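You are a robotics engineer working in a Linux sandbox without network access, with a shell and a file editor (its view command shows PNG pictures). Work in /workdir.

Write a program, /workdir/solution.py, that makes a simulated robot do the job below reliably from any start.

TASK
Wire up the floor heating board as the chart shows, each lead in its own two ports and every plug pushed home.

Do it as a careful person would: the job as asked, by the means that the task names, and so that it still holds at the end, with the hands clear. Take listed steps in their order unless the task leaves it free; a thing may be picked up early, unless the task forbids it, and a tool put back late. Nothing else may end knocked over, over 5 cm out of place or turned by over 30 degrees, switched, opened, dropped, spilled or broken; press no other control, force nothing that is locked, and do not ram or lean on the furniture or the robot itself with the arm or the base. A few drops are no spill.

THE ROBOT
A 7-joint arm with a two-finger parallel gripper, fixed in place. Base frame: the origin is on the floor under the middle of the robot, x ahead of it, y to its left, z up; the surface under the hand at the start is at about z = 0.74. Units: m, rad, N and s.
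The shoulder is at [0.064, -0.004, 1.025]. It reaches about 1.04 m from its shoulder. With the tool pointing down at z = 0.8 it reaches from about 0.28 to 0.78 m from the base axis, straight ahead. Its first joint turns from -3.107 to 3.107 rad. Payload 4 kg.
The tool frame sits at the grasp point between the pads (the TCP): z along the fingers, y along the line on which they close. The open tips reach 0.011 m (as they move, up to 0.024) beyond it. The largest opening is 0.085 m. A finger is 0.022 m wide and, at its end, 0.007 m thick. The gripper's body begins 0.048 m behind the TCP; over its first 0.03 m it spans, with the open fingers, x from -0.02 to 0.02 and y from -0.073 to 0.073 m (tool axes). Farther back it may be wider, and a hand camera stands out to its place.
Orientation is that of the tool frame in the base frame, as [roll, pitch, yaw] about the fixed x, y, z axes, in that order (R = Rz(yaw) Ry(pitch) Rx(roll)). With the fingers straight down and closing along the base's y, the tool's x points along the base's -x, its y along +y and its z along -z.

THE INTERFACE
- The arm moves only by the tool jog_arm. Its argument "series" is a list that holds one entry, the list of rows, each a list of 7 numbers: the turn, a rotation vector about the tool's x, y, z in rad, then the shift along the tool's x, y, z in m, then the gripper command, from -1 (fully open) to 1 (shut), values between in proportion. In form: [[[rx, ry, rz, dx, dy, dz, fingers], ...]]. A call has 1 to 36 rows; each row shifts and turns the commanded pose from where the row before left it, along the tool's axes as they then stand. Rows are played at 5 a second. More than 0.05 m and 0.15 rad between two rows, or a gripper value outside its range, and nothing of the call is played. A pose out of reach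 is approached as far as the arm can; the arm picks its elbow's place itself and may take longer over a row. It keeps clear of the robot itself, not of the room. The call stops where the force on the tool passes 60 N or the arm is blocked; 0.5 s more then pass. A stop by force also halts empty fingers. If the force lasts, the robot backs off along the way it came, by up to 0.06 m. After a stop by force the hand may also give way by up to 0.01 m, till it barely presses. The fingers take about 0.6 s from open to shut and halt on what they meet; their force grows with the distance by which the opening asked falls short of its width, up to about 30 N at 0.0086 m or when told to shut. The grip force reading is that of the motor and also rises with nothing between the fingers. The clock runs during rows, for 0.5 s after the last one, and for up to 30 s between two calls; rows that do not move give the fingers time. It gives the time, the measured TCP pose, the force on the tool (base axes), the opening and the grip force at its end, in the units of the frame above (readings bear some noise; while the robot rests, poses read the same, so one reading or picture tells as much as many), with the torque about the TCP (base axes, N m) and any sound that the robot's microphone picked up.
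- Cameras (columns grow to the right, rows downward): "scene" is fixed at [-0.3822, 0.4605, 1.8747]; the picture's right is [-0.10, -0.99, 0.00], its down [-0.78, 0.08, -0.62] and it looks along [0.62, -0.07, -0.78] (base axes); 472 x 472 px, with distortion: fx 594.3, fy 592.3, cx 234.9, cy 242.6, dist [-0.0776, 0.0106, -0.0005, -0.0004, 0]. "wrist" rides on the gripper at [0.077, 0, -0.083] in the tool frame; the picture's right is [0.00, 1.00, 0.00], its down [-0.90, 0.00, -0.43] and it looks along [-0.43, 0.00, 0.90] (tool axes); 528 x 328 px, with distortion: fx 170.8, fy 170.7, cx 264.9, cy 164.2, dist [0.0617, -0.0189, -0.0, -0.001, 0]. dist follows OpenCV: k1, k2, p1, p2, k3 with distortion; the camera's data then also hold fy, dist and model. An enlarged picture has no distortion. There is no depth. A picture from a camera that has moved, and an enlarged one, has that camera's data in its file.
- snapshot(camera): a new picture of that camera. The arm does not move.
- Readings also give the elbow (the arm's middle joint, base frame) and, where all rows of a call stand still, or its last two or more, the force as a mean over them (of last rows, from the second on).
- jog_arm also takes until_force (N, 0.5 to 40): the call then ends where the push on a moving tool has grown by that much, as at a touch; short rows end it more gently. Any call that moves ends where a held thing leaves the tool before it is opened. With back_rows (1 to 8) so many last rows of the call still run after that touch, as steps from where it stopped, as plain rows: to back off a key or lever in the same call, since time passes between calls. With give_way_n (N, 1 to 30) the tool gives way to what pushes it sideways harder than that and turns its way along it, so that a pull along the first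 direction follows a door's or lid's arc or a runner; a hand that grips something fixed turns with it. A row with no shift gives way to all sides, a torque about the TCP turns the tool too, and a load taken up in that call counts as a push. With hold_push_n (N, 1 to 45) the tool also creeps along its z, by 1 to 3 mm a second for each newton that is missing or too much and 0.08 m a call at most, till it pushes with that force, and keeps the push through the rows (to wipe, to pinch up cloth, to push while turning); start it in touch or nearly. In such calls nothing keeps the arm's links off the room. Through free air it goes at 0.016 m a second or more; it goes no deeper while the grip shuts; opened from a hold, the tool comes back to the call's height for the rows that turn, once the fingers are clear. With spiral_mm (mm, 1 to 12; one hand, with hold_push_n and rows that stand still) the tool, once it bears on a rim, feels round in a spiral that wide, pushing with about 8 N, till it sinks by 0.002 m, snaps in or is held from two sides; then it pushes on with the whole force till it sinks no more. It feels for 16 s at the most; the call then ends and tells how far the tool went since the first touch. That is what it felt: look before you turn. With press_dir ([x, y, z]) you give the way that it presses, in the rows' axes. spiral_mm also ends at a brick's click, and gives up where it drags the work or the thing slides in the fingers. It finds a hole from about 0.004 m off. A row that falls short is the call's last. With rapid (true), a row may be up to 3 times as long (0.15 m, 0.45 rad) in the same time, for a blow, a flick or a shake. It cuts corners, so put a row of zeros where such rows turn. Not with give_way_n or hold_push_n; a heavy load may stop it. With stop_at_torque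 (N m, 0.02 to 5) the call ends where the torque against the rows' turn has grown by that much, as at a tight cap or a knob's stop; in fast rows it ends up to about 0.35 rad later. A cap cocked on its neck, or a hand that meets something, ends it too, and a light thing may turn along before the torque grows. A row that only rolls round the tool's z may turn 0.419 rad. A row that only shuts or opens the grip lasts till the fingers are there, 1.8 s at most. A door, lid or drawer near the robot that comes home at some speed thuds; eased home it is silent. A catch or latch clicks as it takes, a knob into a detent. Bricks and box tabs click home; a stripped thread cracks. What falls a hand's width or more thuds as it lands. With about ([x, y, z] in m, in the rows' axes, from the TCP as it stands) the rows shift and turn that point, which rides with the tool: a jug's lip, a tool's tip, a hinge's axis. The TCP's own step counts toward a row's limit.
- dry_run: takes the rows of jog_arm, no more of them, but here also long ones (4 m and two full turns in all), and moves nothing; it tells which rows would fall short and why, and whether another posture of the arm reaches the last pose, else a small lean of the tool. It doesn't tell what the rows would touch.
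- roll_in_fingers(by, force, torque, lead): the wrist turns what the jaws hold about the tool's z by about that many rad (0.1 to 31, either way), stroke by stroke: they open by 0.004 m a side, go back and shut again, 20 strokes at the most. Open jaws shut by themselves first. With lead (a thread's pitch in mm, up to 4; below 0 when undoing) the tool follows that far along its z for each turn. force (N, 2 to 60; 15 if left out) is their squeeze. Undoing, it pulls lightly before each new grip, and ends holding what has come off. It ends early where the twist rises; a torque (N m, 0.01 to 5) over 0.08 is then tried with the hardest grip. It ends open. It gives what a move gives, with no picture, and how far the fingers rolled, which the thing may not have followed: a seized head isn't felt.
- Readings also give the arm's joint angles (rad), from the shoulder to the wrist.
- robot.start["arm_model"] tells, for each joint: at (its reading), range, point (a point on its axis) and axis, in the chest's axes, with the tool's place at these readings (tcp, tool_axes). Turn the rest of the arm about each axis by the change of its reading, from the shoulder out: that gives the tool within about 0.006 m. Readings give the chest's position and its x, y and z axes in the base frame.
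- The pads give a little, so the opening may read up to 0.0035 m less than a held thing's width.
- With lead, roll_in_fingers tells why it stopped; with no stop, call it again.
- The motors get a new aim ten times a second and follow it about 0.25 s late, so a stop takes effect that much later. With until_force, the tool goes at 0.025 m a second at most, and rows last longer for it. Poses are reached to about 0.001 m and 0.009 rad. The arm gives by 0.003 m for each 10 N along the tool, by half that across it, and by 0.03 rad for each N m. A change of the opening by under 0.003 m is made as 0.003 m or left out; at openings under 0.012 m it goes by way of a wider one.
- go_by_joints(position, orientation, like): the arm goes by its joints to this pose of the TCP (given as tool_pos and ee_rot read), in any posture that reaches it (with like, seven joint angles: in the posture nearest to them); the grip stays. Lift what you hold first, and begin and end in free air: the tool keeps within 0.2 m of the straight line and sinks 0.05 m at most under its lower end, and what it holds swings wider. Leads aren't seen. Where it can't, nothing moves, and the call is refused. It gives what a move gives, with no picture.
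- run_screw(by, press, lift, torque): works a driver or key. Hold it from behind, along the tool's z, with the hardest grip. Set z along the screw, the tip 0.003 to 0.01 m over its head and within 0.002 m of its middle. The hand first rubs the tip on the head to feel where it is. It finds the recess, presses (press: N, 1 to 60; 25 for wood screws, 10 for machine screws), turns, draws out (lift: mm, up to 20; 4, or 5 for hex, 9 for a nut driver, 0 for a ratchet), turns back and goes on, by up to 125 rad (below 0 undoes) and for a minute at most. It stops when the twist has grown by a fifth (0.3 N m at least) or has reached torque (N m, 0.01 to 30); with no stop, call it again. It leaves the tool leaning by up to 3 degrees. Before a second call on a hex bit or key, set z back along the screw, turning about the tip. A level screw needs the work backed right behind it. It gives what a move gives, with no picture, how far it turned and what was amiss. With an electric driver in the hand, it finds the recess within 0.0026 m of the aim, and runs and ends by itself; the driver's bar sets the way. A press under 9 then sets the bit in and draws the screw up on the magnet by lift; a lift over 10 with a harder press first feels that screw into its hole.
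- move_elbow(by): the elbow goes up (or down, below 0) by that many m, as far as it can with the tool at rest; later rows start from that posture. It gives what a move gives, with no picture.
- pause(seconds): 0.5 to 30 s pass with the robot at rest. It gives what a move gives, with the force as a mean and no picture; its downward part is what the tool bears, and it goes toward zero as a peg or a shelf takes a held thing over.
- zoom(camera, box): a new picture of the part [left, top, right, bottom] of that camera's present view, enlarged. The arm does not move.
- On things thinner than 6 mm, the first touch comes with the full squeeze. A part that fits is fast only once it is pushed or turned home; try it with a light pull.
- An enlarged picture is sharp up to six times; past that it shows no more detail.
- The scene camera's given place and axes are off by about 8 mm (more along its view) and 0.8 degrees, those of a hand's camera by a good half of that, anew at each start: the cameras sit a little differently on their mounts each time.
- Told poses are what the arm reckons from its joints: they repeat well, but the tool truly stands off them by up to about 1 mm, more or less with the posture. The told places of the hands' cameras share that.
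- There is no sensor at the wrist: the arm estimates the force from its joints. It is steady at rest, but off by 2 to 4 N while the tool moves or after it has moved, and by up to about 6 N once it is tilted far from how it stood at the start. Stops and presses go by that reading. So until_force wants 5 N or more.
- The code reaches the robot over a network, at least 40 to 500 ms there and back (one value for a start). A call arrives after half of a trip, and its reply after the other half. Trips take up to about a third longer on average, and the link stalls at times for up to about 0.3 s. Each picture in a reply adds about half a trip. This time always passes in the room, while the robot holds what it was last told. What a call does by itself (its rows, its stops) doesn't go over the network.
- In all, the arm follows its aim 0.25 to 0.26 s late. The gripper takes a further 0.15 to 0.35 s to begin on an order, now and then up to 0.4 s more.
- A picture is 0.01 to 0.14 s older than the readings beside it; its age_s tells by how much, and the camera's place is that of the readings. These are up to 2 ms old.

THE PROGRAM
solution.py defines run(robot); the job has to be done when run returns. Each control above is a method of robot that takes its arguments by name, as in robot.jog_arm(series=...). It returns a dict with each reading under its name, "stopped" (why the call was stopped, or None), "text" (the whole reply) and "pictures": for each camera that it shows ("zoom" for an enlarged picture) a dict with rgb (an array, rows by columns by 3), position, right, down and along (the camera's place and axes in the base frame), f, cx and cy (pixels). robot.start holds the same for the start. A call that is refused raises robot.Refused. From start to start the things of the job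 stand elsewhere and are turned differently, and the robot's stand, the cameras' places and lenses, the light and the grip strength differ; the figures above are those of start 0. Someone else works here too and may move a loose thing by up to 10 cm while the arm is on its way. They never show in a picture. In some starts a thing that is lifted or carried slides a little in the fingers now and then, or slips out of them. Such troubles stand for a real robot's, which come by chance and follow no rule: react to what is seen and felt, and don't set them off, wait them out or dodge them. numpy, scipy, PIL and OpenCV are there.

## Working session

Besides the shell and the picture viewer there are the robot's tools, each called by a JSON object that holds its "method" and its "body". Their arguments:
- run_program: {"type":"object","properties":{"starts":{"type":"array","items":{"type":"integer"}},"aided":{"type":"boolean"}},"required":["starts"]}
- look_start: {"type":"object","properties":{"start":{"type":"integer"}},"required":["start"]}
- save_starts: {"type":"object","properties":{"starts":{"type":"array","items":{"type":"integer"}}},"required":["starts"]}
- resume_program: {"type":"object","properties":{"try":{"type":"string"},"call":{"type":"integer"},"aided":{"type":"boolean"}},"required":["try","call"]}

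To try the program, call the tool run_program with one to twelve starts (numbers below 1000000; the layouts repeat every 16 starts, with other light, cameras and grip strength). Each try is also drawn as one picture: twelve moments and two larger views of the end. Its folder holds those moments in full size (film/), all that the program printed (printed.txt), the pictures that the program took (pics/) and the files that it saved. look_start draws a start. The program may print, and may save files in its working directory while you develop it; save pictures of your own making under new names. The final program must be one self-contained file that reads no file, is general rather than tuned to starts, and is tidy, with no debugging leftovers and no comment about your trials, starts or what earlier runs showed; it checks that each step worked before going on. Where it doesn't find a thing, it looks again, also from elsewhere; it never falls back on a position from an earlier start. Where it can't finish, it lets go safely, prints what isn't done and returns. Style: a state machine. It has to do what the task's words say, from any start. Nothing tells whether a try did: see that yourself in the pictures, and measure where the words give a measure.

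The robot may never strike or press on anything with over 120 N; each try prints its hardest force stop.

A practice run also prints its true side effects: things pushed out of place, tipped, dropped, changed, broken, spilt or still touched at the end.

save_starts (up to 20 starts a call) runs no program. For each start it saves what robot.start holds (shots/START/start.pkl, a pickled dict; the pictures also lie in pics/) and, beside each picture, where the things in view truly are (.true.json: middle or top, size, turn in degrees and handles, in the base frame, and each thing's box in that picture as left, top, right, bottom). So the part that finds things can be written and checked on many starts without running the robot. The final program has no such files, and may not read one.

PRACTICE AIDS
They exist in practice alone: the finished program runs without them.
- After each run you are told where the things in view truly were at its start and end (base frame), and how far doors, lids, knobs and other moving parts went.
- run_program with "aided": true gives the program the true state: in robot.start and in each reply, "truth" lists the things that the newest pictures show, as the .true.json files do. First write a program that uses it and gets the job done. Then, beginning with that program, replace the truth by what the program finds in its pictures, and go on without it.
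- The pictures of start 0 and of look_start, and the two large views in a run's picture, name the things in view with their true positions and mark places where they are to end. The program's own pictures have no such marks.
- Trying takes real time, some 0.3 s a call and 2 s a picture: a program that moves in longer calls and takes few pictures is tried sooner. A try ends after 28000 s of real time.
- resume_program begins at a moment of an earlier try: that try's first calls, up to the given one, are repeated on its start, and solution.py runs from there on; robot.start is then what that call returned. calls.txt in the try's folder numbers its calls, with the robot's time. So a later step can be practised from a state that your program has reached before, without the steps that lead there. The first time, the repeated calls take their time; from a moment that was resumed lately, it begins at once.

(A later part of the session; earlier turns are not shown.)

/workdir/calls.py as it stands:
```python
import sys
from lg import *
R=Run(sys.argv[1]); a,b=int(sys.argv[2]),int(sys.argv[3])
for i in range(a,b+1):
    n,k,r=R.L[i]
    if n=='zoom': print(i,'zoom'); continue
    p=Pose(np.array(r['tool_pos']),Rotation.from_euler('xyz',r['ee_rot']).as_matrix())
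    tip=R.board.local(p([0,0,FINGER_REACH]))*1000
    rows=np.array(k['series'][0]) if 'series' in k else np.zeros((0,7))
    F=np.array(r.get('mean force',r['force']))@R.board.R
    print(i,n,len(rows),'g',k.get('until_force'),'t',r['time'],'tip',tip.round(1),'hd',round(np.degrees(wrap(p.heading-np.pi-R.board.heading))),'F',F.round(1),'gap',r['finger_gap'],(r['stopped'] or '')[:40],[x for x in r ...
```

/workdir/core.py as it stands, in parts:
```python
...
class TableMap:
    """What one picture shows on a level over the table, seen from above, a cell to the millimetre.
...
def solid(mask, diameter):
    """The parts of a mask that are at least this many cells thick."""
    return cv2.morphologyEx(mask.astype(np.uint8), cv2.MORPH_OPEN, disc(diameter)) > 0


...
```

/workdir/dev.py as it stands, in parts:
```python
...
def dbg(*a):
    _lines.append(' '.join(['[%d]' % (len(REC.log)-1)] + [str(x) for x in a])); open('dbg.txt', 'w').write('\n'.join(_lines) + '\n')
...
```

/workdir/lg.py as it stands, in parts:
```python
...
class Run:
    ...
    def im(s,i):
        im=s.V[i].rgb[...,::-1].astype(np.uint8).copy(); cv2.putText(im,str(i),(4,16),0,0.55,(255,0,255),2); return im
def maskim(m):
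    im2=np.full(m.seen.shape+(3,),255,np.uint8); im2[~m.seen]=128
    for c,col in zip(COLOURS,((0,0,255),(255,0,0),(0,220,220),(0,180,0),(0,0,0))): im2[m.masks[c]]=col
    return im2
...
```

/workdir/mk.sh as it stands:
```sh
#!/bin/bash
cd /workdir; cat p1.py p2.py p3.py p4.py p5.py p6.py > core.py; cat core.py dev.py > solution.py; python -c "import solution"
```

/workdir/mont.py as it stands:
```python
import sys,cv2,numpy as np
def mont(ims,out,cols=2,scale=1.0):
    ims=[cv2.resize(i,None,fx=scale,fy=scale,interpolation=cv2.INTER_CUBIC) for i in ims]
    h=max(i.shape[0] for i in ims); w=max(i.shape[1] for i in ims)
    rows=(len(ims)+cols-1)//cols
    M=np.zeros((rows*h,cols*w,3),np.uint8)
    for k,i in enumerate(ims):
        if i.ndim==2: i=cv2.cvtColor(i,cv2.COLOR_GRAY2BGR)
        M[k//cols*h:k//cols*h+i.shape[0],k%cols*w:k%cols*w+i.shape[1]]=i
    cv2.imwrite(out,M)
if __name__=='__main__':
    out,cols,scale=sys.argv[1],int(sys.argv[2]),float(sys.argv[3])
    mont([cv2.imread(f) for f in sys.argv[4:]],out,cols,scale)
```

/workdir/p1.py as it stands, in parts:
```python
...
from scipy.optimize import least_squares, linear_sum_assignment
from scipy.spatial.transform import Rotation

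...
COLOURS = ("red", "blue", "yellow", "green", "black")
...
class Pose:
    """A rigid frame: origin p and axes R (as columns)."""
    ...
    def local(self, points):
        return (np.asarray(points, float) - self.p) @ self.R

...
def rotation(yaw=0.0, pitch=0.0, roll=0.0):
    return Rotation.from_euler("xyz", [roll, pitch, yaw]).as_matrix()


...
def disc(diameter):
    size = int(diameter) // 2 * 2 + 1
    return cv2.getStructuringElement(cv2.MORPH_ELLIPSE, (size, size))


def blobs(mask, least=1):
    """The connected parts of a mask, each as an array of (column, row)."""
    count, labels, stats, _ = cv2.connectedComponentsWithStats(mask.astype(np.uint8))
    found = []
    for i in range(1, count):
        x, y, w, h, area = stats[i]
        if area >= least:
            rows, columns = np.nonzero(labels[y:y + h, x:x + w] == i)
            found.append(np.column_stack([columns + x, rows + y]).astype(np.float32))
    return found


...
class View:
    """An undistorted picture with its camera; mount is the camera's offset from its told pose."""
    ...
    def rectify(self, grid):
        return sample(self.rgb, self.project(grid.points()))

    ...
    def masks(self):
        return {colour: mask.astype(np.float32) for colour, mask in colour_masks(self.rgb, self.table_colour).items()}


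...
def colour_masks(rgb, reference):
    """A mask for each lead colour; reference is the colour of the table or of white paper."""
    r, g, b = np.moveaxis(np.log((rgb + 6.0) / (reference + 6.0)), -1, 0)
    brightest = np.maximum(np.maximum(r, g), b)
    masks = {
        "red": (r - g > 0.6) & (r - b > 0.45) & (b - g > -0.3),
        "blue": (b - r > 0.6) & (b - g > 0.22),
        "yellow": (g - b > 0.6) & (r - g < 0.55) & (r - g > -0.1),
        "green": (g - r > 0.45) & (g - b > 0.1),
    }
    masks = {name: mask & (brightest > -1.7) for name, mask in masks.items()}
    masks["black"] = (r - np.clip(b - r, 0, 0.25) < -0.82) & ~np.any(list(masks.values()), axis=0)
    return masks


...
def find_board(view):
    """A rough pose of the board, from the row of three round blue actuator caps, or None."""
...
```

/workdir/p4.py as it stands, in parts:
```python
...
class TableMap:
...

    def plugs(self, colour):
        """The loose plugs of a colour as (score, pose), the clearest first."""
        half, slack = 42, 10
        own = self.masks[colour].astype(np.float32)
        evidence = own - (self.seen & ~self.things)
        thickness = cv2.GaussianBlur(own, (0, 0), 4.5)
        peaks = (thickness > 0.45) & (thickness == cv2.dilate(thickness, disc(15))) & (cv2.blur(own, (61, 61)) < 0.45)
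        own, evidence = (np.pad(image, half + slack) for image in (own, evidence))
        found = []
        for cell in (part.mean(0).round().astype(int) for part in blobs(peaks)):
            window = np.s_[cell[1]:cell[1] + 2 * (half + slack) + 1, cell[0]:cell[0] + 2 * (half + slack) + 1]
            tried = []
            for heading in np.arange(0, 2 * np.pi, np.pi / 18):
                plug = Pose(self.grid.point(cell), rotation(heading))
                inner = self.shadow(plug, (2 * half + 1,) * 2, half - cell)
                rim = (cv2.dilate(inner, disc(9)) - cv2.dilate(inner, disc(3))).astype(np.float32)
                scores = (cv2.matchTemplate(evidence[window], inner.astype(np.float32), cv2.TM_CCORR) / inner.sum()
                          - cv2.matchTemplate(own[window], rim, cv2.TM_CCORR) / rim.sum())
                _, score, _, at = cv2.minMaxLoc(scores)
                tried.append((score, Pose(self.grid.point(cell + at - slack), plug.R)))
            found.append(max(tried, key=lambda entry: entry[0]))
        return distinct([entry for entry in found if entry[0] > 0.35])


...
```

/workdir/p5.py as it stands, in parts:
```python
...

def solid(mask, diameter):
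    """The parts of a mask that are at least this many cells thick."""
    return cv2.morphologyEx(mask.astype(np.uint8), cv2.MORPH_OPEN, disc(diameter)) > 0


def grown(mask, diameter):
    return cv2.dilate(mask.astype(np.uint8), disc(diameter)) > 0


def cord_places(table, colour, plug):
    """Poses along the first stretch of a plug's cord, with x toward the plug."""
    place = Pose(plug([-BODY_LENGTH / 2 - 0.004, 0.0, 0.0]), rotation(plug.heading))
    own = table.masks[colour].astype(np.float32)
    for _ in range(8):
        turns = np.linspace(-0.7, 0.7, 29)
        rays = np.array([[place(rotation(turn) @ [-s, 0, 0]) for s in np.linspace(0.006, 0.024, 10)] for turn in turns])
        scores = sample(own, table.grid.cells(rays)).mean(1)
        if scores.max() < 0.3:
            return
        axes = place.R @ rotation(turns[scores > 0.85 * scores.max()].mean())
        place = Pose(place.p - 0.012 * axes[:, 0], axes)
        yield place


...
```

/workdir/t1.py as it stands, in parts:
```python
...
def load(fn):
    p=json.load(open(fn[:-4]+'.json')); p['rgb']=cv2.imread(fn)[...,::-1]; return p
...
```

View /workdir/v/a.png

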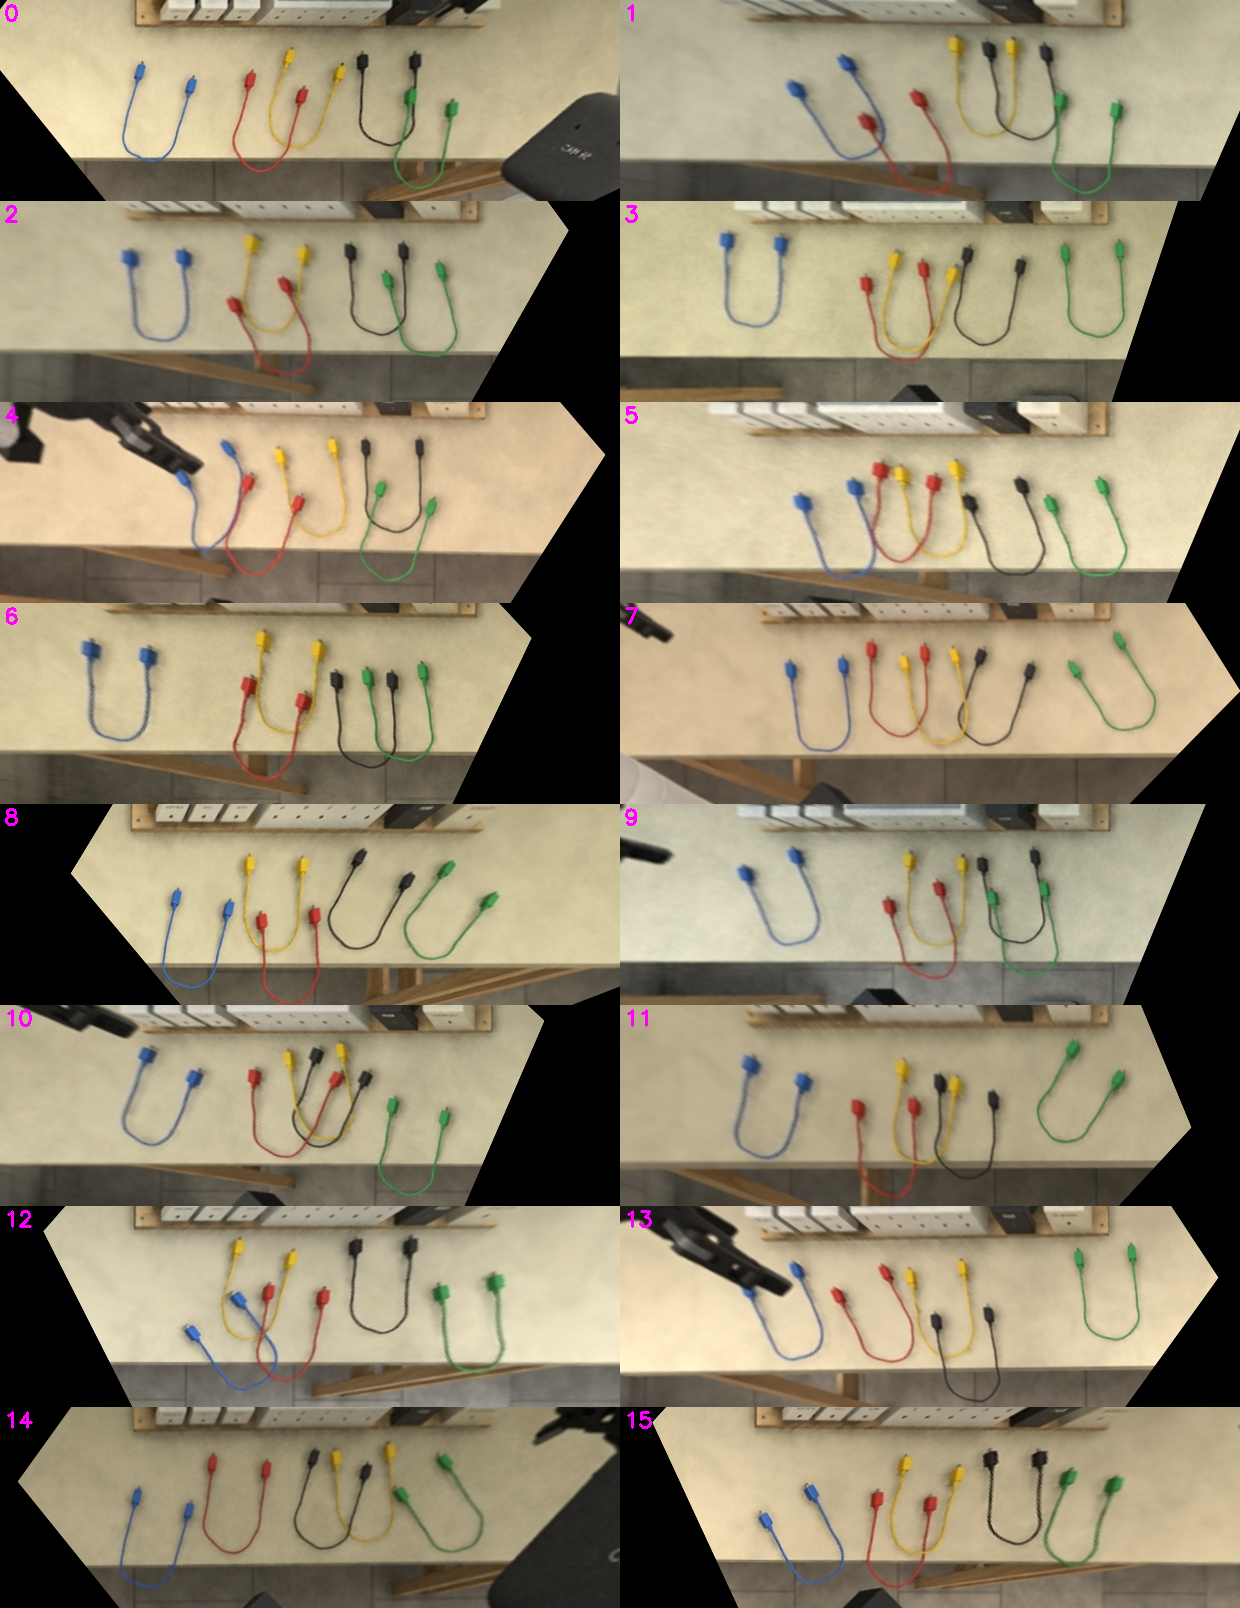

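```bash
cd /workdir; python calls.py 011_start8 232 241; python calls.py 011_start5 278 283;  python calls.py 011_start6 172 174; python calls.py 011_start4 260 263; python calls.py 011_start6 218 240; python - <<'E'
from lg import *
ims=[]
for r,ii in (('011_start8',(231,233,243)),('011_start5',(277,279,284)),('011_start4',(257,259,264)),('011_start6',(171,180,224))):
    R=Run(r); ims+=[R.im(i) for i in ii]
mont(ims,'v/a.png',3,0.8)
E
```

```text
232 jog_arm 7 g None t 396.2 tip [-170.    89.6   13.6] hd 6 F [1.6 3.6 1.4] gap 0.0259  []
233 zoom
234 jog_arm 4 g None t 398.3 tip [-210.   87.   13.] hd 5 F [0.4 1.8 0.7] gap 0.0259  []
235 jog_arm 13 g 8 t 403.2 tip [-164.3   87.6  -40.9] hd 5 F [0.3 2.4 2.2] gap 0.0259  []
236 jog_arm 2 g None t 404.9 tip [-163.8   86.2  -40.5] hd 5 F [-0.3  1.8  2.2] gap 0.0165  []
237 jog_arm 26 g 10 t 407.6 tip [-193.1   84.6  -35.5] hd 5 F [1.3 2.4 0.7] gap 0.0165 stopped in row 4: the force on the tool  []
238 jog_arm 5 g 10 t 411.4 tip [-208.6   84.7   23.2] hd 5 F [0.7 3.  0.5] gap 0.0165  []
239 jog_arm 8 g 6 t 415.0 tip [-208.9   84.9  -40.6] hd 5 F [1.1 1.8 0.9] gap 0.0159 stopped in row 8: the force on the tool  []
240 jog_arm 1 g None t 416.2 tip [-208.8   84.9  -40.7] hd 5 F [1.6 1.8 0.3] gap 0.0259  []
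241 jog_arm 5 g None t 418.0 tip [-209.1   85.1  101.9] hd 5 F [-0.4  0.6  0.7] gap 0.0259  []
278 jog_arm 7 g None t 501.4 tip [-86.9  47.3  13.6] hd -40 F [ 1.   0.1 -0.1] gap 0.0261  []
279 zoom
280 jog_arm 3 g None t 503.2 tip [-109.9   20.6   12.9] hd -41 F [ 0.9  2.5 -0.2] gap 0.0261  []
281 jog_arm 12 g 8 t 507.5 tip [-86.6  46.8 -30.2] hd -41 F [ 1.3 -1.1 -2.2] gap 0.0255 stopped in row 11: the force on the tool []
282 jog_arm 5 g None t 509.4 tip [-87.2  46.9 100.7] hd -41 F [ 0.1 -2.1 -1.1] gap 0.0261  []
283 jog_arm 7 g None t 511.6 tip [-94.2 179.6 176.5] hd 0 F [1.6 0.4 0.3] gap 0.0261  []
172 jog_arm 3 g None t 273.9 tip [-135.9 -110.5   15. ] hd 0 F [0.8 0.7 1.5] gap 0.026  []
173 jog_arm 11 g 8 t 277.7 tip [-136.2  -86.3  -28.6] hd 0 F [ 1.5 -1.6  2.9] gap 0.026 stopped in row 10: the force on the tool []
174 jog_arm 5 g None t 279.4 tip [-136.1  -87.   102.9] hd 0 F [ 0.4  0.7 -0.4] gap 0.026  []
260 jog_arm 4 g None t 414.4 tip [-159.4  121.3   15.4] hd -60 F [ 1.5 -1.2 -0.2] gap 0.026  []
261 jog_arm 14 g 8 t 419.9 tip [-132.3   72.9  -39.9] hd -60 F [-0.2  1.1  1.1] gap 0.026 stopped in row 14: the force on the tool []
262 jog_arm 2 g None t 421.7 tip [-132.3   72.6  -39.6] hd -60 F [-0.6  1.1  1.8] gap 0.016  []
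263 jog_arm 20 g 10 t 432.7 tip [-47.5  92.1  -1.9] hd 0 F [-0.6 -0.1  0.3] gap 0.016  []
218 jog_arm 3 g None t 357.4 tip [-18.6  -0.2  -4.2] hd 0 F [-20.8  -0.3   6.4] gap 0.016  ['heard: snap']
219 jog_arm 2 g None t 358.4 tip [-18.6  -0.1  -4.6] hd 0 F [-2.   0.3  0.8] gap 0.016  []
220 jog_arm 1 g None t 359.6 tip [-18.1  -1.4  -4.9] hd 0 F [-0.   0.1 -0.4] gap 0.0255  []
221 jog_arm 1 g None t 360.4 tip [-22.1  -0.3  -4.9] hd 0 F [ 0.4 -1.3  0. ] gap 0.0255  []
222 jog_arm 4 g None t 361.8 tip [-21.3  -1.1 102.7] hd 0 F [ 0.5 -0.5 -0.4] gap 0.026  []
223 jog_arm 3 g None t 363.0 tip [ 46.4  -1.2 122.7] hd 0 F [ 0.2 -0.6 -0.2] gap 0.026  []
224 zoom
225 jog_arm 7 g None t 365.2 tip [-22.1  -0.3  27.7] hd 0 F [ 1.2 -1.3  0.2] gap 0.026  []
226 jog_arm 5 g 8 t 367.2 tip [-22.4   0.2  -4.3] hd 0 F [0.8 0.2 0.5] gap 0.026  []
227 jog_arm 2 g None t 368.6 tip [-22.6   0.1  -4.2] hd 0 F [0.8 0.2 0.5] gap 0.016  []
228 jog_arm 3 g None t 369.8 tip [-22.6   0.1  -4.1] hd 0 F [0.8 1.  0.8] gap 0.016  []
229 jog_arm 3 g None t 371.0 tip [-22.6   0.1  -3.9] hd 0 F [-5.1  0.5  2.4] gap 0.016  []
230 jog_arm 3 g None t 372.2 tip [-22.6  -0.2  -3.7] hd 0 F [-11.5   0.4   3.8] gap 0.016  []
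231 jog_arm 3 g None t 373.4 tip [-21.7  -0.2  -3.5] hd 0 F [-14.9  -0.9   6. ] gap 0.016  []
232 jog_arm 3 g None t 374.6 tip [-21.1  -0.3  -3.8] hd 0 F [-21.3  -1.8   7.2] gap 0.016  []
233 jog_arm 3 g None t 375.8 tip [-20.8  -0.3  -3.7] hd 0 F [-27.   -2.1   8.1] gap 0.016  []
234 jog_arm 3 g None t 376.9 tip [-20.4  -0.2  -3.7] hd 0 F [-30.9  -2.   10.1] gap 0.016  []
235 jog_arm 3 g None t 378.1 tip [-18.1  -0.3  -5.7] hd 0 F [-32.3  -0.5   8.6] gap 0.016  []
236 jog_arm 3 g None t 379.3 tip [-17.9  -0.3  -5.7] hd 0 F [-36.6  -0.5  10.1] gap 0.016  []
237 jog_arm 3 g None t 380.5 tip [-17.2  -0.4  -6.1] hd 0 F [-37.1   1.6   9.9] gap 0.016  []
238 jog_arm 3 g None t 381.7 tip [-15.3  -0.6  -6.3] hd 0 F [-36.4   2.1   9.2] gap 0.016  []
239 jog_arm 4 g None t 383.1 tip [-15.7  -0.3  -7.2] hd 0 F [-1.6 -1.8  0.8] gap 0.016  []
240 jog_arm 1 g None t 384.3 tip [-14.    0.1  -4.2] hd 0 F [-0.4 -0.9 -1.5] gap 0.026  []
```

View /workdir/v/a.png

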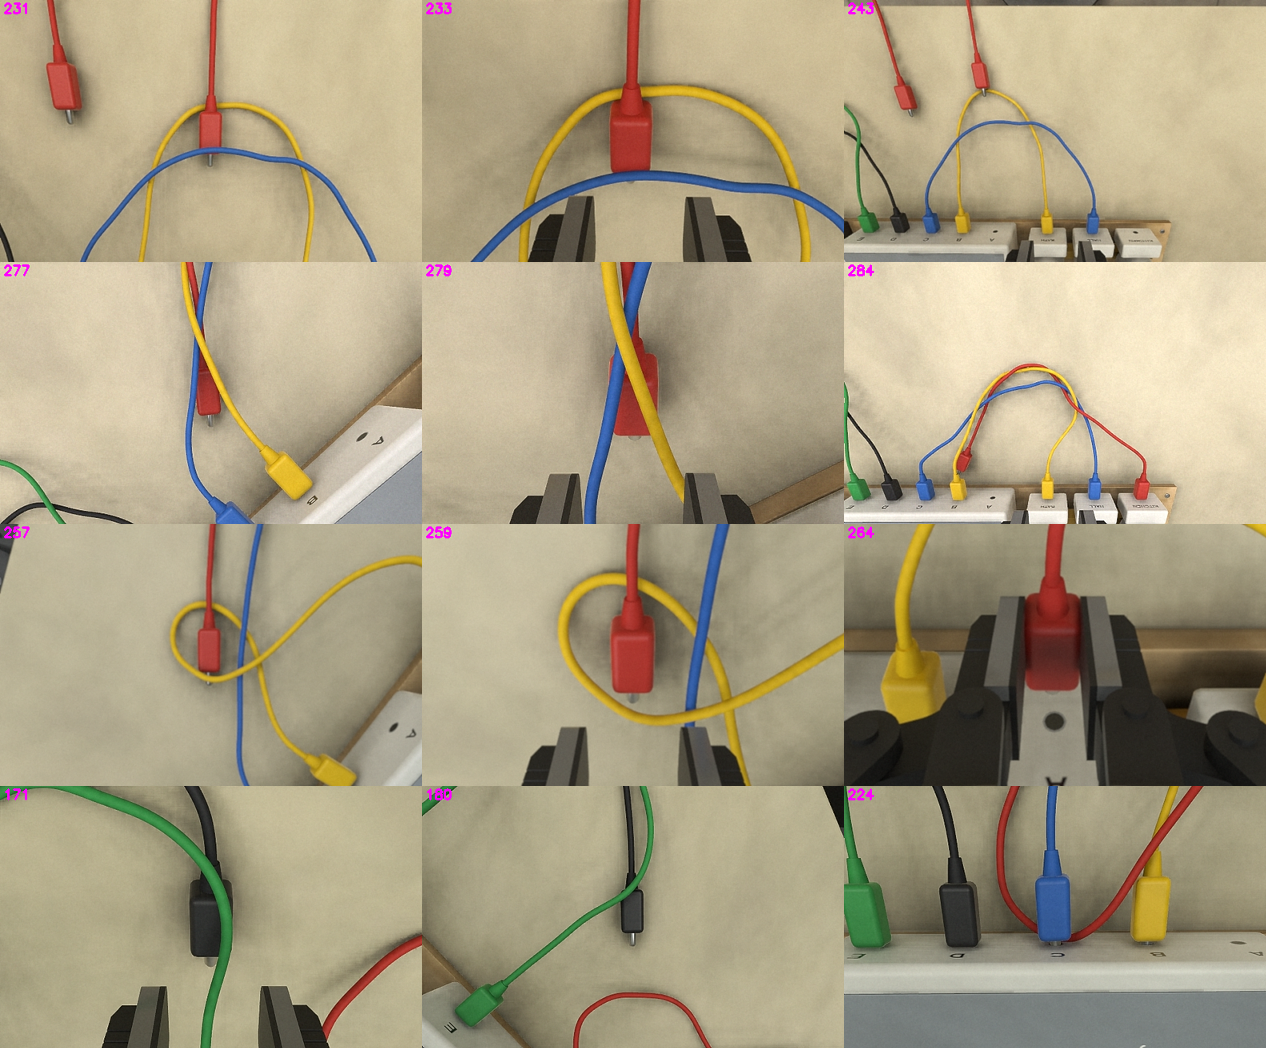

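```bash
cd /workdir; cat > lays.py <<'E'
from lg import *
import json
LAY={}
for s in range(16):
    st=pickle.load(open(f'shots/{s}/start.pkl','rb'))
    b=find_board(View(st['pictures']['wrist'])) or find_board(View(st['pictures']['scene'])); b=Pose(b.p,rotation(np.pi/4))
    T=json.load(open(f'shots/{s}/pics/000_scene.true.json'))['things']
    P={c:sorted([(*b.local(t['centre'])[:2],t['yaw']+45) for t in T if t['name']==c+' plug'],key=lambda p:-p[1]) for c in COLOURS}
    LAY[s]=(b,P)
    if __name__=='__main__': print('%2d'%s,b.p[:2].round(2),' | '.join(c[:3]+' '+' '.join('%d,%d'%(round(x*100),round(y*100)) for x,y,h in P[c])+' h%d'%P[c][0][2] for c in ('blue','red','yellow','black','green')))
E
python lays.py
```

```text
 0 [0.54 0.39] blu -10,36 -13,25 h-15 | red -12,12 -15,1 h-12 | yel -7,4 -10,-7 h-18 | bla -8,-12 -8,-23 h1 | gre -15,-22 -18,-31 h-7
 1 [0.63 0.41] blu -17,22 -11,12 h28 | red -23,8 -18,-2 h25 | yel -7,-9 -8,-21 h-1 | bla -8,-16 -9,-27 h8 | gre -18,-30 -20,-41 h-9
 2 [0.59 0.36] blu -6,36 -6,25 h1 | red -16,14 -11,3 h22 | yel -3,10 -5,-1 h-11 | bla -4,-10 -4,-21 h1 | gre -10,-18 -8,-29 h13
 3 [0.44 0.41] blu -4,43 -5,32 h-4 | red -13,14 -10,2 h7 | yel -8,8 -11,-4 h-13 | bla -7,-7 -9,-18 h-12 | gre -6,-27 -6,-38 h3
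 4 [0.57 0.34] blu -13,26 -7,17 h35 | red -14,12 -18,2 h-21 | yel -8,6 -6,-5 h12 | bla -6,-12 -6,-23 h1 | gre -14,-15 -18,-26 h-17
 5 [0.58 0.28] blu -15,26 -12,15 h16 | red -8,10 -11,-1 h-6 | yel -9,5 -8,-6 h6 | bla -15,-9 -11,-19 h18 | gre -15,-26 -12,-36 h20
 6 [0.47 0.45] blu -8,40 -9,29 h-6 | red -15,9 -18,-1 h-17 | yel -5,6 -7,-5 h-10 | bla -13,-8 -13,-19 h0 | gre -13,-15 -12,-26 h6
 7 [0.57 0.27] blu -10,31 -9,19 h4 | red -5,13 -6,2 h-3 | yel -8,6 -7,-4 h10 | bla -7,-10 -10,-20 h-22 | gre -10,-29 -4,-39 h32
 8 [0.58 0.34] blu -14,28 -17,17 h-12 | red -19,10 -18,-1 h6 | yel -7,13 -8,1 h-2 | bla -6,-10 -11,-20 h-26 | gre -8,-29 -15,-38 h-36
 9 [0.5  0.34] blu -8,40 -5,29 h20 | red -15,9 -12,-1 h13 | yel -6,5 -6,-6 h-4 | bla -6,-10 -5,-21 h7 | gre -14,-12 -12,-23 h12
10 [0.51 0.34] blu -5,36 -10,26 h-25 | red -9,13 -10,-4 h-7 | yel -6,6 -4,-5 h7 | bla -5,0 -10,-10 h-21 | gre -16,-16 -18,-27 h-13
11 [0.57 0.42] blu -8,36 -12,25 h-18 | red -17,14 -17,2 h-1 | yel -9,5 -12,-6 h-9 | bla -12,-3 -15,-14 h-2 | gre -5,-30 -11,-40 h-34
12 [0.49 0.44] blu -22,27 -15,18 h38 | red -14,12 -15,1 h-9 | yel -5,18 -7,7 h-12 | bla -5,-6 -4,-17 h0 | gre -14,-24 -12,-34 h11
13 [0.47 0.45] blu -11,40 -7,29 h21 | red -12,20 -7,10 h25 | yel -9,5 -7,-6 h8 | bla -18,0 -17,-12 h7 | gre -5,-31 -4,-42 h5
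14 [0.47 0.39] blu -15,36 -18,25 h-15 | red -8,20 -10,9 h-7 | yel -8,-5 -6,-16 h5 | bla -7,-1 -10,-11 h-16 | gre -15,-19 -9,-28 h36
15 [0.46 0.38] blu -19,35 -13,25 h32 | red -15,11 -16,0 h-5 | yel -7,6 -9,-5 h-11 | bla -6,-13 -6,-23 h6 | gre -10,-29 -11,-38 h-17
```

```bash
cd /workdir; cat > mv.py <<'E'
import sys,re,numpy as np
for run in sys.argv[1:]:
    print('==',run); last={}; cur={}; act=''
    for l in open(f'runs/{run}/dbg.txt'):
        m=re.match(r'\[(\d+)\] (red|blue|yellow|green|black) (.*)',l)
        if m: cur[m.group(2)]=[tuple(map(float,x.split()[:3])) for x in re.findall(r'\((.*?)\)',m.group(3))]
        m=re.match(r'\[(\d+)\] -- INSPECT (\w+) (\w+)',l)
        if m:
            out=[]
            for c in cur:
                for p in cur[c]:
                    d=[np.hypot(p[0]-q[0],p[1]-q[1]) for q in last.get(c,[])]
                    if not d or min(d)>0.015: out.append('%s(%d,%d h%d)'%(c[:3],round(p[0]*100),round(p[1]*100),p[2]))
            print(' '.join(out),'=>',m.group(1),m.group(2),m.group(3),end='  ||  '); last.update({c:v for c,v in cur.items() if v}); cur={}
    print()
E
python mv.py 010_start3 011_start4 011_start5 011_start7 011_start8 009_start0 009_start1
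```

```text
== 010_start3
red(-9,1 h6) red(-12,13 h6) blu(-4,42 h-3) blu(-4,31 h-4) yel(-10,-5 h-17) yel(-7,7 h-13) gre(-5,-40 h3) gre(-6,-28 h2) bla(-6,-8 h-11) bla(-8,-19 h-13) => 31 yellow 2  ||   => 54 yellow 4  ||   => 77 blue 5  ||  blu(-8,26 h53) => 102 blue 1  ||   => 126 black 9  ||   => 150 black 6  ||   => 174 green 7  ||  gre(-5,-37 h-56) => 197 green 8  ||   => 222 red 0  ||  red(-6,-1 h-51) => 244 red 3  ||  
== 011_start4
red(-18,2 h-21) red(-14,12 h-21) blu(-7,16 h34) blu(-14,26 h35) yel(-9,5 h12) yel(-6,-6 h12) gre(-15,-16 h-17) gre(-18,-26 h-18) bla(-6,-24 h0) bla(-6,-12 h1) => 31 blue 5  ||   => 55 blue 1  ||   => 85 yellow 2  ||  red(-15,5 h-11) yel(-9,10 h-12) => 110 yellow 4  ||  red(-14,7 h0) => 133 black 6  ||   => 157 black 9  ||  gre(-13,-18 h-18) => 182 green 7  ||   => 207 green 8  ||   => 232 red 0  ||   => 255 red 3  ||  
== 011_start5
red(-10,-2 h-8) red(-7,9 h-6) blu(-14,25 h16) blu(-11,14 h14) yel(-7,-6 h6) yel(-8,5 h6) gre(-11,-36 h19) gre(-14,-26 h19) bla(-10,-20 h18) bla(-14,-9 h18) => 31 yellow 2  ||   => 54 blue 5  ||   => 79 blue 1  ||   => 103 yellow 4  ||  red(-9,3 h-32) => 128 red 0  ||   => 160 black 9  ||   => 191 black 6  ||   => 223 green 7  ||   => 253 green 8  ||  red(-8,5 h-45) => 275 red 3  ||  red(-4,4 h-29) => 284 red 3  ||  red(-10,1 h-42) => 295 red 3  ||  
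== 011_start7
red(-7,2 h1) red(-6,13 h-2) blu(-9,19 h4) blu(-10,31 h4) yel(-9,6 h9) yel(-7,-4 h12) gre(-4,-39 h32) gre(-10,-30 h32) bla(-7,-10 h-22) bla(-10,-20 h-20) => 31 red 0  ||   => 56 red 3  ||  yel(-8,14 h29) => 80 yellow 2  ||   => 103 yellow 4  ||   => 127 black 9  ||   => 153 black 6  ||   => 177 green 7  ||  gre(-5,-35 h-49) => 200 green 8  ||   => 224 blue 5  ||  blu(-7,28 h57) => 248 blue 1  ||  
== 011_start8
red(-18,-1 h6) red(-19,10 h5) blu(-14,28 h-11) blu(-16,17 h-11) yel(-7,1 h-1) yel(-7,12 h-1) gre(-14,-38 h-36) gre(-8,-29 h-36) bla(-6,-11 h-26) bla(-10,-21 h-26) => 31 yellow 2  ||   => 60 yellow 4  ||  red(-16,9 h6) => 85 black 9  ||   => 108 black 6  ||   => 134 green 7  ||   => 159 green 8  ||   => 183 blue 5  ||  blu(-14,26 h67) => 208 blue 1  ||   => 229 red 0  ||  red(-20,9 h4) => 243 red 0  ||  red(-17,2 h-74) => 265 red 3  ||  
== 009_start0
red(-15,2 h-13) red(-11,13 h-13) blu(-10,36 h-14) blu(-13,25 h-14) yel(-6,5 h-17) yel(-10,-6 h-16) gre(-17,-30 h-6) gre(-15,-21 h-7) bla(-7,-22 h0) bla(-7,-11 h0) => 28 yellow 2  ||  red(-13,2 h-24) => 50 yellow 4  ||  red(-11,6 h-7) => 74 black 9  ||   => 96 black 6  ||  gre(-12,-20 h-15) => 118 blue 5  ||  blu(-10,28 h61) => 141 blue 1  ||   => 164 red 0  ||  red(-2,11 h10) => 188 red 3  ||   => 212 green 7  ||   => 232 green 8  ||  gre(-11,-19 h-14) => 248 green 8  ||  
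== 009_start1
red(-15,3 h25) red(-20,13 h25) blu(-8,17 h25) blu(-14,27 h28) yel(-4,-4 h0) yel(-4,-15 h0) gre(-17,-36 h-10) gre(-15,-25 h-10) bla(-5,-22 h8) bla(-5,-11 h7) => 28 yellow 2  ||  yel(-6,-11 h-51) bla(-4,-9 h-27) => 50 yellow 4  ||   => 60 black 9  ||  bla(-5,-7 h37) => 85 black 6  ||   => 109 yellow 4  ||   => 135 blue 5  ||  red(-16,12 h12) => 157 blue 1  ||  red(-12,16 h12) => 179 red 0  ||   => 201 red 3  ||   => 223 green 7  ||   => 244 green 8  ||  
```

```bash
cd /workdir; python - <<'E'
s=open('p1.py').read()
old=s[s.index('        "red": (r - g > 0.6)'):s.index('    masks = {name: mask & (brightest')]
new='''        "red": (r - g > 0.45) & (r - b > 0.35) & (b - g > -0.3),
        "blue": (b - r > 0.55) & (b - g > 0.22),
        "yellow": (g - b > np.maximum(0.48, 1.8 * (r - g))) & (r - g < 0.55) & (r - g > -0.1),
        "green": (g - r > 0.38) & (g - b > 0.1),
    }
'''
s=s.replace(old,new); open('p1.py','w').write(s)
E
./mk.sh; cat > t6.py <<'E'
from lg import *
ims=[]
for r in ['009_start0','009_start1','010_start2','010_start3']+['011_start%d'%i for i in range(4,10)]:
    R=Run(r); txt=open(f'runs/{r}/dbg.txt').read()
    import re
    a=int(re.search(r'\[(\d+)\] -- SURVEY',txt).group(1)); b=int(re.search(r'\[(\d+)\] -- INSPECT',txt).group(1))
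    fr=Pose(R.board([-0.17,0,-0.042]),R.board.R); C=Counter(); M=[]
    for i in R.V:
        if a<i<=b:
            m=TableMap(R.V[i],R.board,fr,(1.1,0.36),[]); M.append(m)
            for lo in COLOURS:
                bridge=cv2.morphologyEx(m.masks[lo].astype(np.uint8),cv2.MORPH_CLOSE,disc(11))>0
                for up in COLOURS:
                    if up!=lo: C[up,lo]+=int((bridge&solid(m.masks[up],3)).sum())
    print(r,{k:v for k,v in C.items() if v})
    im=maskim(M[0]); im2=maskim(M[1]); im[~M[0].seen]=im2[~M[0].seen]; cv2.putText(im,r,(4,20),0,0.7,(255,0,255),2); ims.append(im)
mont(ims,'v/a.png',2,0.62)
E
python t6.py
```

```text
009_start0 {('black', 'blue'): 4, ('red', 'yellow'): 8, ('black', 'green'): 1, ('blue', 'black'): 95, ('green', 'black'): 17}
009_start1 {('black', 'yellow'): 5, ('red', 'black'): 7, ('blue', 'black'): 277, ('green', 'black'): 17}
010_start2 {('black', 'blue'): 3, ('blue', 'black'): 119, ('green', 'black'): 45}
010_start3 {('black', 'blue'): 4, ('black', 'green'): 3, ('blue', 'black'): 336, ('green', 'black'): 41}
011_start4 {('blue', 'black'): 578, ('green', 'black'): 28}
011_start5 {('red', 'yellow'): 8, ('blue', 'black'): 299, ('green', 'black'): 12}
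011_start6 {('red', 'yellow'): 2, ('black', 'yellow'): 1, ('black', 'green'): 2, ('red', 'black'): 18, ('blue', 'black'): 195, ('yellow', 'black'): 3, ('green', 'black'): 66}
011_start7 {('blue', 'black'): 202, ('yellow', 'black'): 16, ('green', 'black'): 10}
011_start8 {('red', 'yellow'): 1, ('red', 'black'): 5, ('blue', 'black'): 230, ('green', 'black'): 7}
011_start9 {('black', 'blue'): 5, ('black', 'green'): 1, ('blue', 'black'): 206, ('green', 'black'): 77}
```

View /workdir/v/a.png

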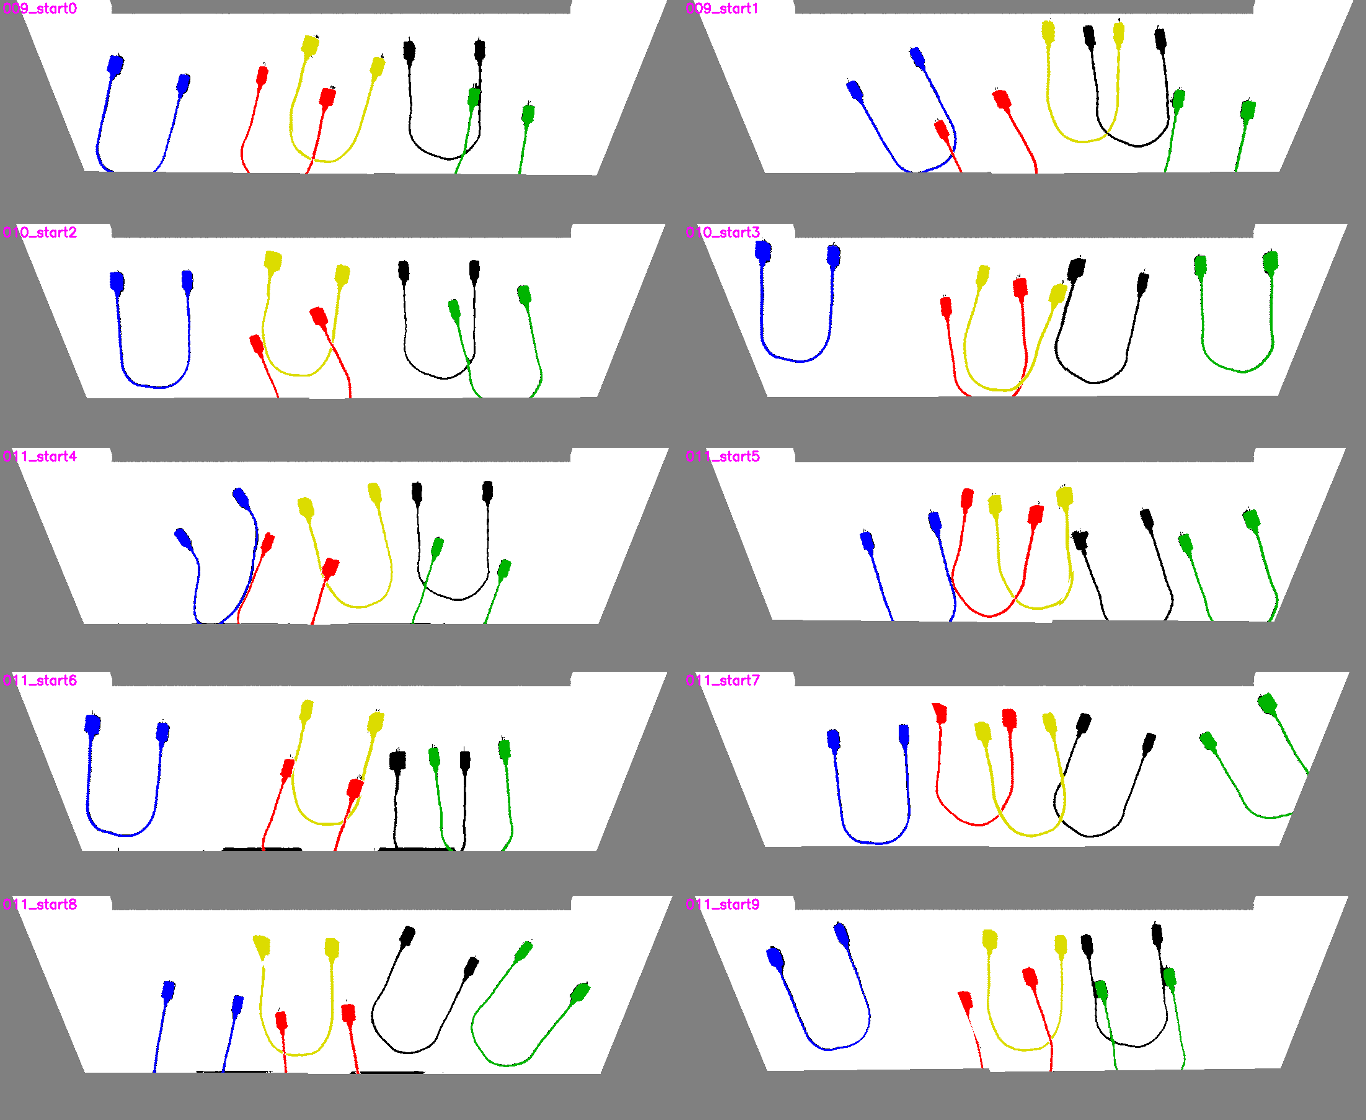

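```bash
cd /workdir; python - <<'E'
s=open('p4.py').read()
s=s.replace('''    def plugs(self, colour):
        """The loose plugs''','''    def crossings(self):
        """The pairs of colours (upper, lower) where one lead is seen to interrupt another."""
        for lower, mask in self.masks.items():
            for a, b in itertools.combinations(blobs(mask, least=80), 2):
                distances, nearest = KDTree(b).query(a)
                gap = np.linspace(a[distances.argmin()], b[nearest[distances.argmin()]], 20).round().astype(int)
                shares = {colour: self.masks[colour][gap[:, 1], gap[:, 0]].mean() for colour in COLOURS if colour != lower}
                upper = max(shares, key=shares.get)
                if 3 < distances.min() < 70 and shares[upper] > 0.3:
                    yield upper, lower

    def plugs(self, colour):
        """The loose plugs''')
open('p4.py','w').write(s)
s=open('p1.py').read()
s=s.replace("from scipy.spatial.transform","from scipy.spatial import KDTree\nfrom scipy.spatial.transform")
open('p1.py','w').write(s)
E
./mk.sh; cat > t6.py <<'E'
from lg import *
import re
for r in ['009_start0','009_start1','010_start2','010_start3']+['011_start%d'%i for i in range(4,10)]:
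    R=Run(r); txt=open(f'runs/{r}/dbg.txt').read()
    a=int(re.search(r'\[(\d+)\] -- SURVEY',txt).group(1)); b=int(re.search(r'\[(\d+)\] -- INSPECT',txt).group(1))
    fr=Pose(R.board([-0.17,0,-0.042]),R.board.R); C=Counter()
    for i in R.V:
        if a<i<=b: C.update(TableMap(R.V[i],R.board,fr,(1.1,0.36),[]).crossings())
    print(r,dict(C))
E
python t6.py
```

```text
009_start0 {('red', 'yellow'): 2, ('green', 'black'): 1}
009_start1 {('red', 'blue'): 1, ('black', 'blue'): 1}
010_start2 {('red', 'yellow'): 2, ('green', 'black'): 1}
010_start3 {('yellow', 'red'): 2}
011_start4 {('green', 'black'): 1, ('black', 'blue'): 1, ('red', 'yellow'): 1}
011_start5 {('red', 'yellow'): 2}
011_start6 {('red', 'yellow'): 3, ('red', 'black'): 1, ('green', 'black'): 1}
011_start7 {('yellow', 'red'): 2, ('yellow', 'black'): 3}
011_start8 {('blue', 'black'): 1}
011_start9 {('red', 'yellow'): 1, ('green', 'black'): 1}
```

```bash
cd /workdir; cat > t7.py <<'E'
from lg import *
ims=[]
for r,i,(x,y) in (('009_start1',26,(-0.19,-0.13)),('009_start1',28,(-0.19,-0.13)),('011_start8',29,(-0.24,0.07)),('011_start8',31,(-0.24,0.07))):
    R=Run(r); fr=Pose(R.board([x,y,-0.042]),R.board.R)
    m=TableMap(R.V[i],R.board,fr,(0.12,0.1),[])
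    ims+=[cv2.resize(a,None,fx=2.6,fy=2.6,interpolation=0) for a in (R.V[i].rectify(m.grid)[...,::-1].astype(np.uint8),maskim(m))]
mont(ims,'v/a.png',4,1)
E
python t7.py
```

```text
(no output)
```

View /workdir/v/a.png

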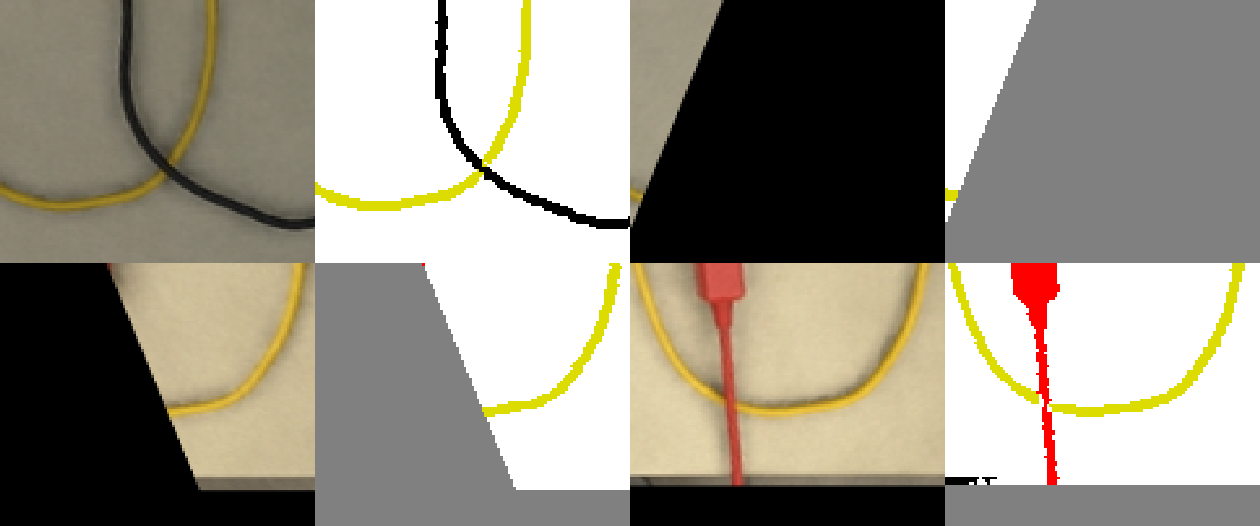

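```bash
cd /workdir; python - <<'E'
s=open('p4.py').read()
a=s.index('    def crossings(self):'); b=s.index('    def plugs(self, colour):')
s=s[:a]+'''    def crossings(self):
        """For pairs of colours (upper, lower), over how many cells the one is seen to interrupt the other."""
        masks = {colour: cv2.medianBlur(mask.astype(np.uint8), 3) for colour, mask in self.masks.items()}
        wide = {colour: grown(mask, 5) for colour, mask in masks.items()}
        found = Counter()
        for lower in COLOURS:
            for a, b in itertools.combinations(blobs(masks[lower], least=80), 2):
                distances, nearest = KDTree(b).query(a)
                columns, rows = np.linspace(a[distances.argmin()], b[nearest[distances.argmin()]], 20).round().astype(int).T
                for upper in COLOURS:
                    if upper != lower and distances.min() < 70 and wide[upper][rows, columns].mean() > 0.6:
                        found[upper, lower] += distances.min()
        return found

'''+s[b:]
open('p4.py','w').write(s)
s=open('p5.py').read()
a=s.index('def solid(mask'); b=s.index('def cord_places')
blk=s[a:b]; s=s[:a]+s[b:]; open('p5.py','w').write(s)
s=open('p1.py').read(); s=s.replace('def blobs(mask',blk+'def blobs(mask'); open('p1.py','w').write(s)
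E
./mk.sh; sed -i 's/print(r,dict(C))/print(r,{k:round(v) for k,v in C.items()})/; s/R.board(\[-0.17,0,-0.042\])/R.board([-0.15,0,-0.042])/; s/(1.1,0.36)/(1.1,0.28)/' t6.py; python t6.py
```

```text
009_start0 {('red', 'yellow'): 12, ('green', 'black'): 9}
009_start1 {('black', 'yellow'): 4, ('red', 'blue'): 9}
010_start2 {('red', 'yellow'): 21, ('green', 'black'): 9}
010_start3 {('yellow', 'red'): 28}
011_start4 {('red', 'yellow'): 31, ('green', 'black'): 8, ('black', 'blue'): 30}
011_start5 {('red', 'yellow'): 12}
011_start6 {('red', 'yellow'): 43, ('red', 'black'): 5}
011_start7 {('yellow', 'red'): 20, ('yellow', 'black'): 38}
011_start8 {('red', 'yellow'): 6, ('blue', 'black'): 5}
011_start9 {('red', 'yellow'): 15, ('green', 'black'): 8}
```

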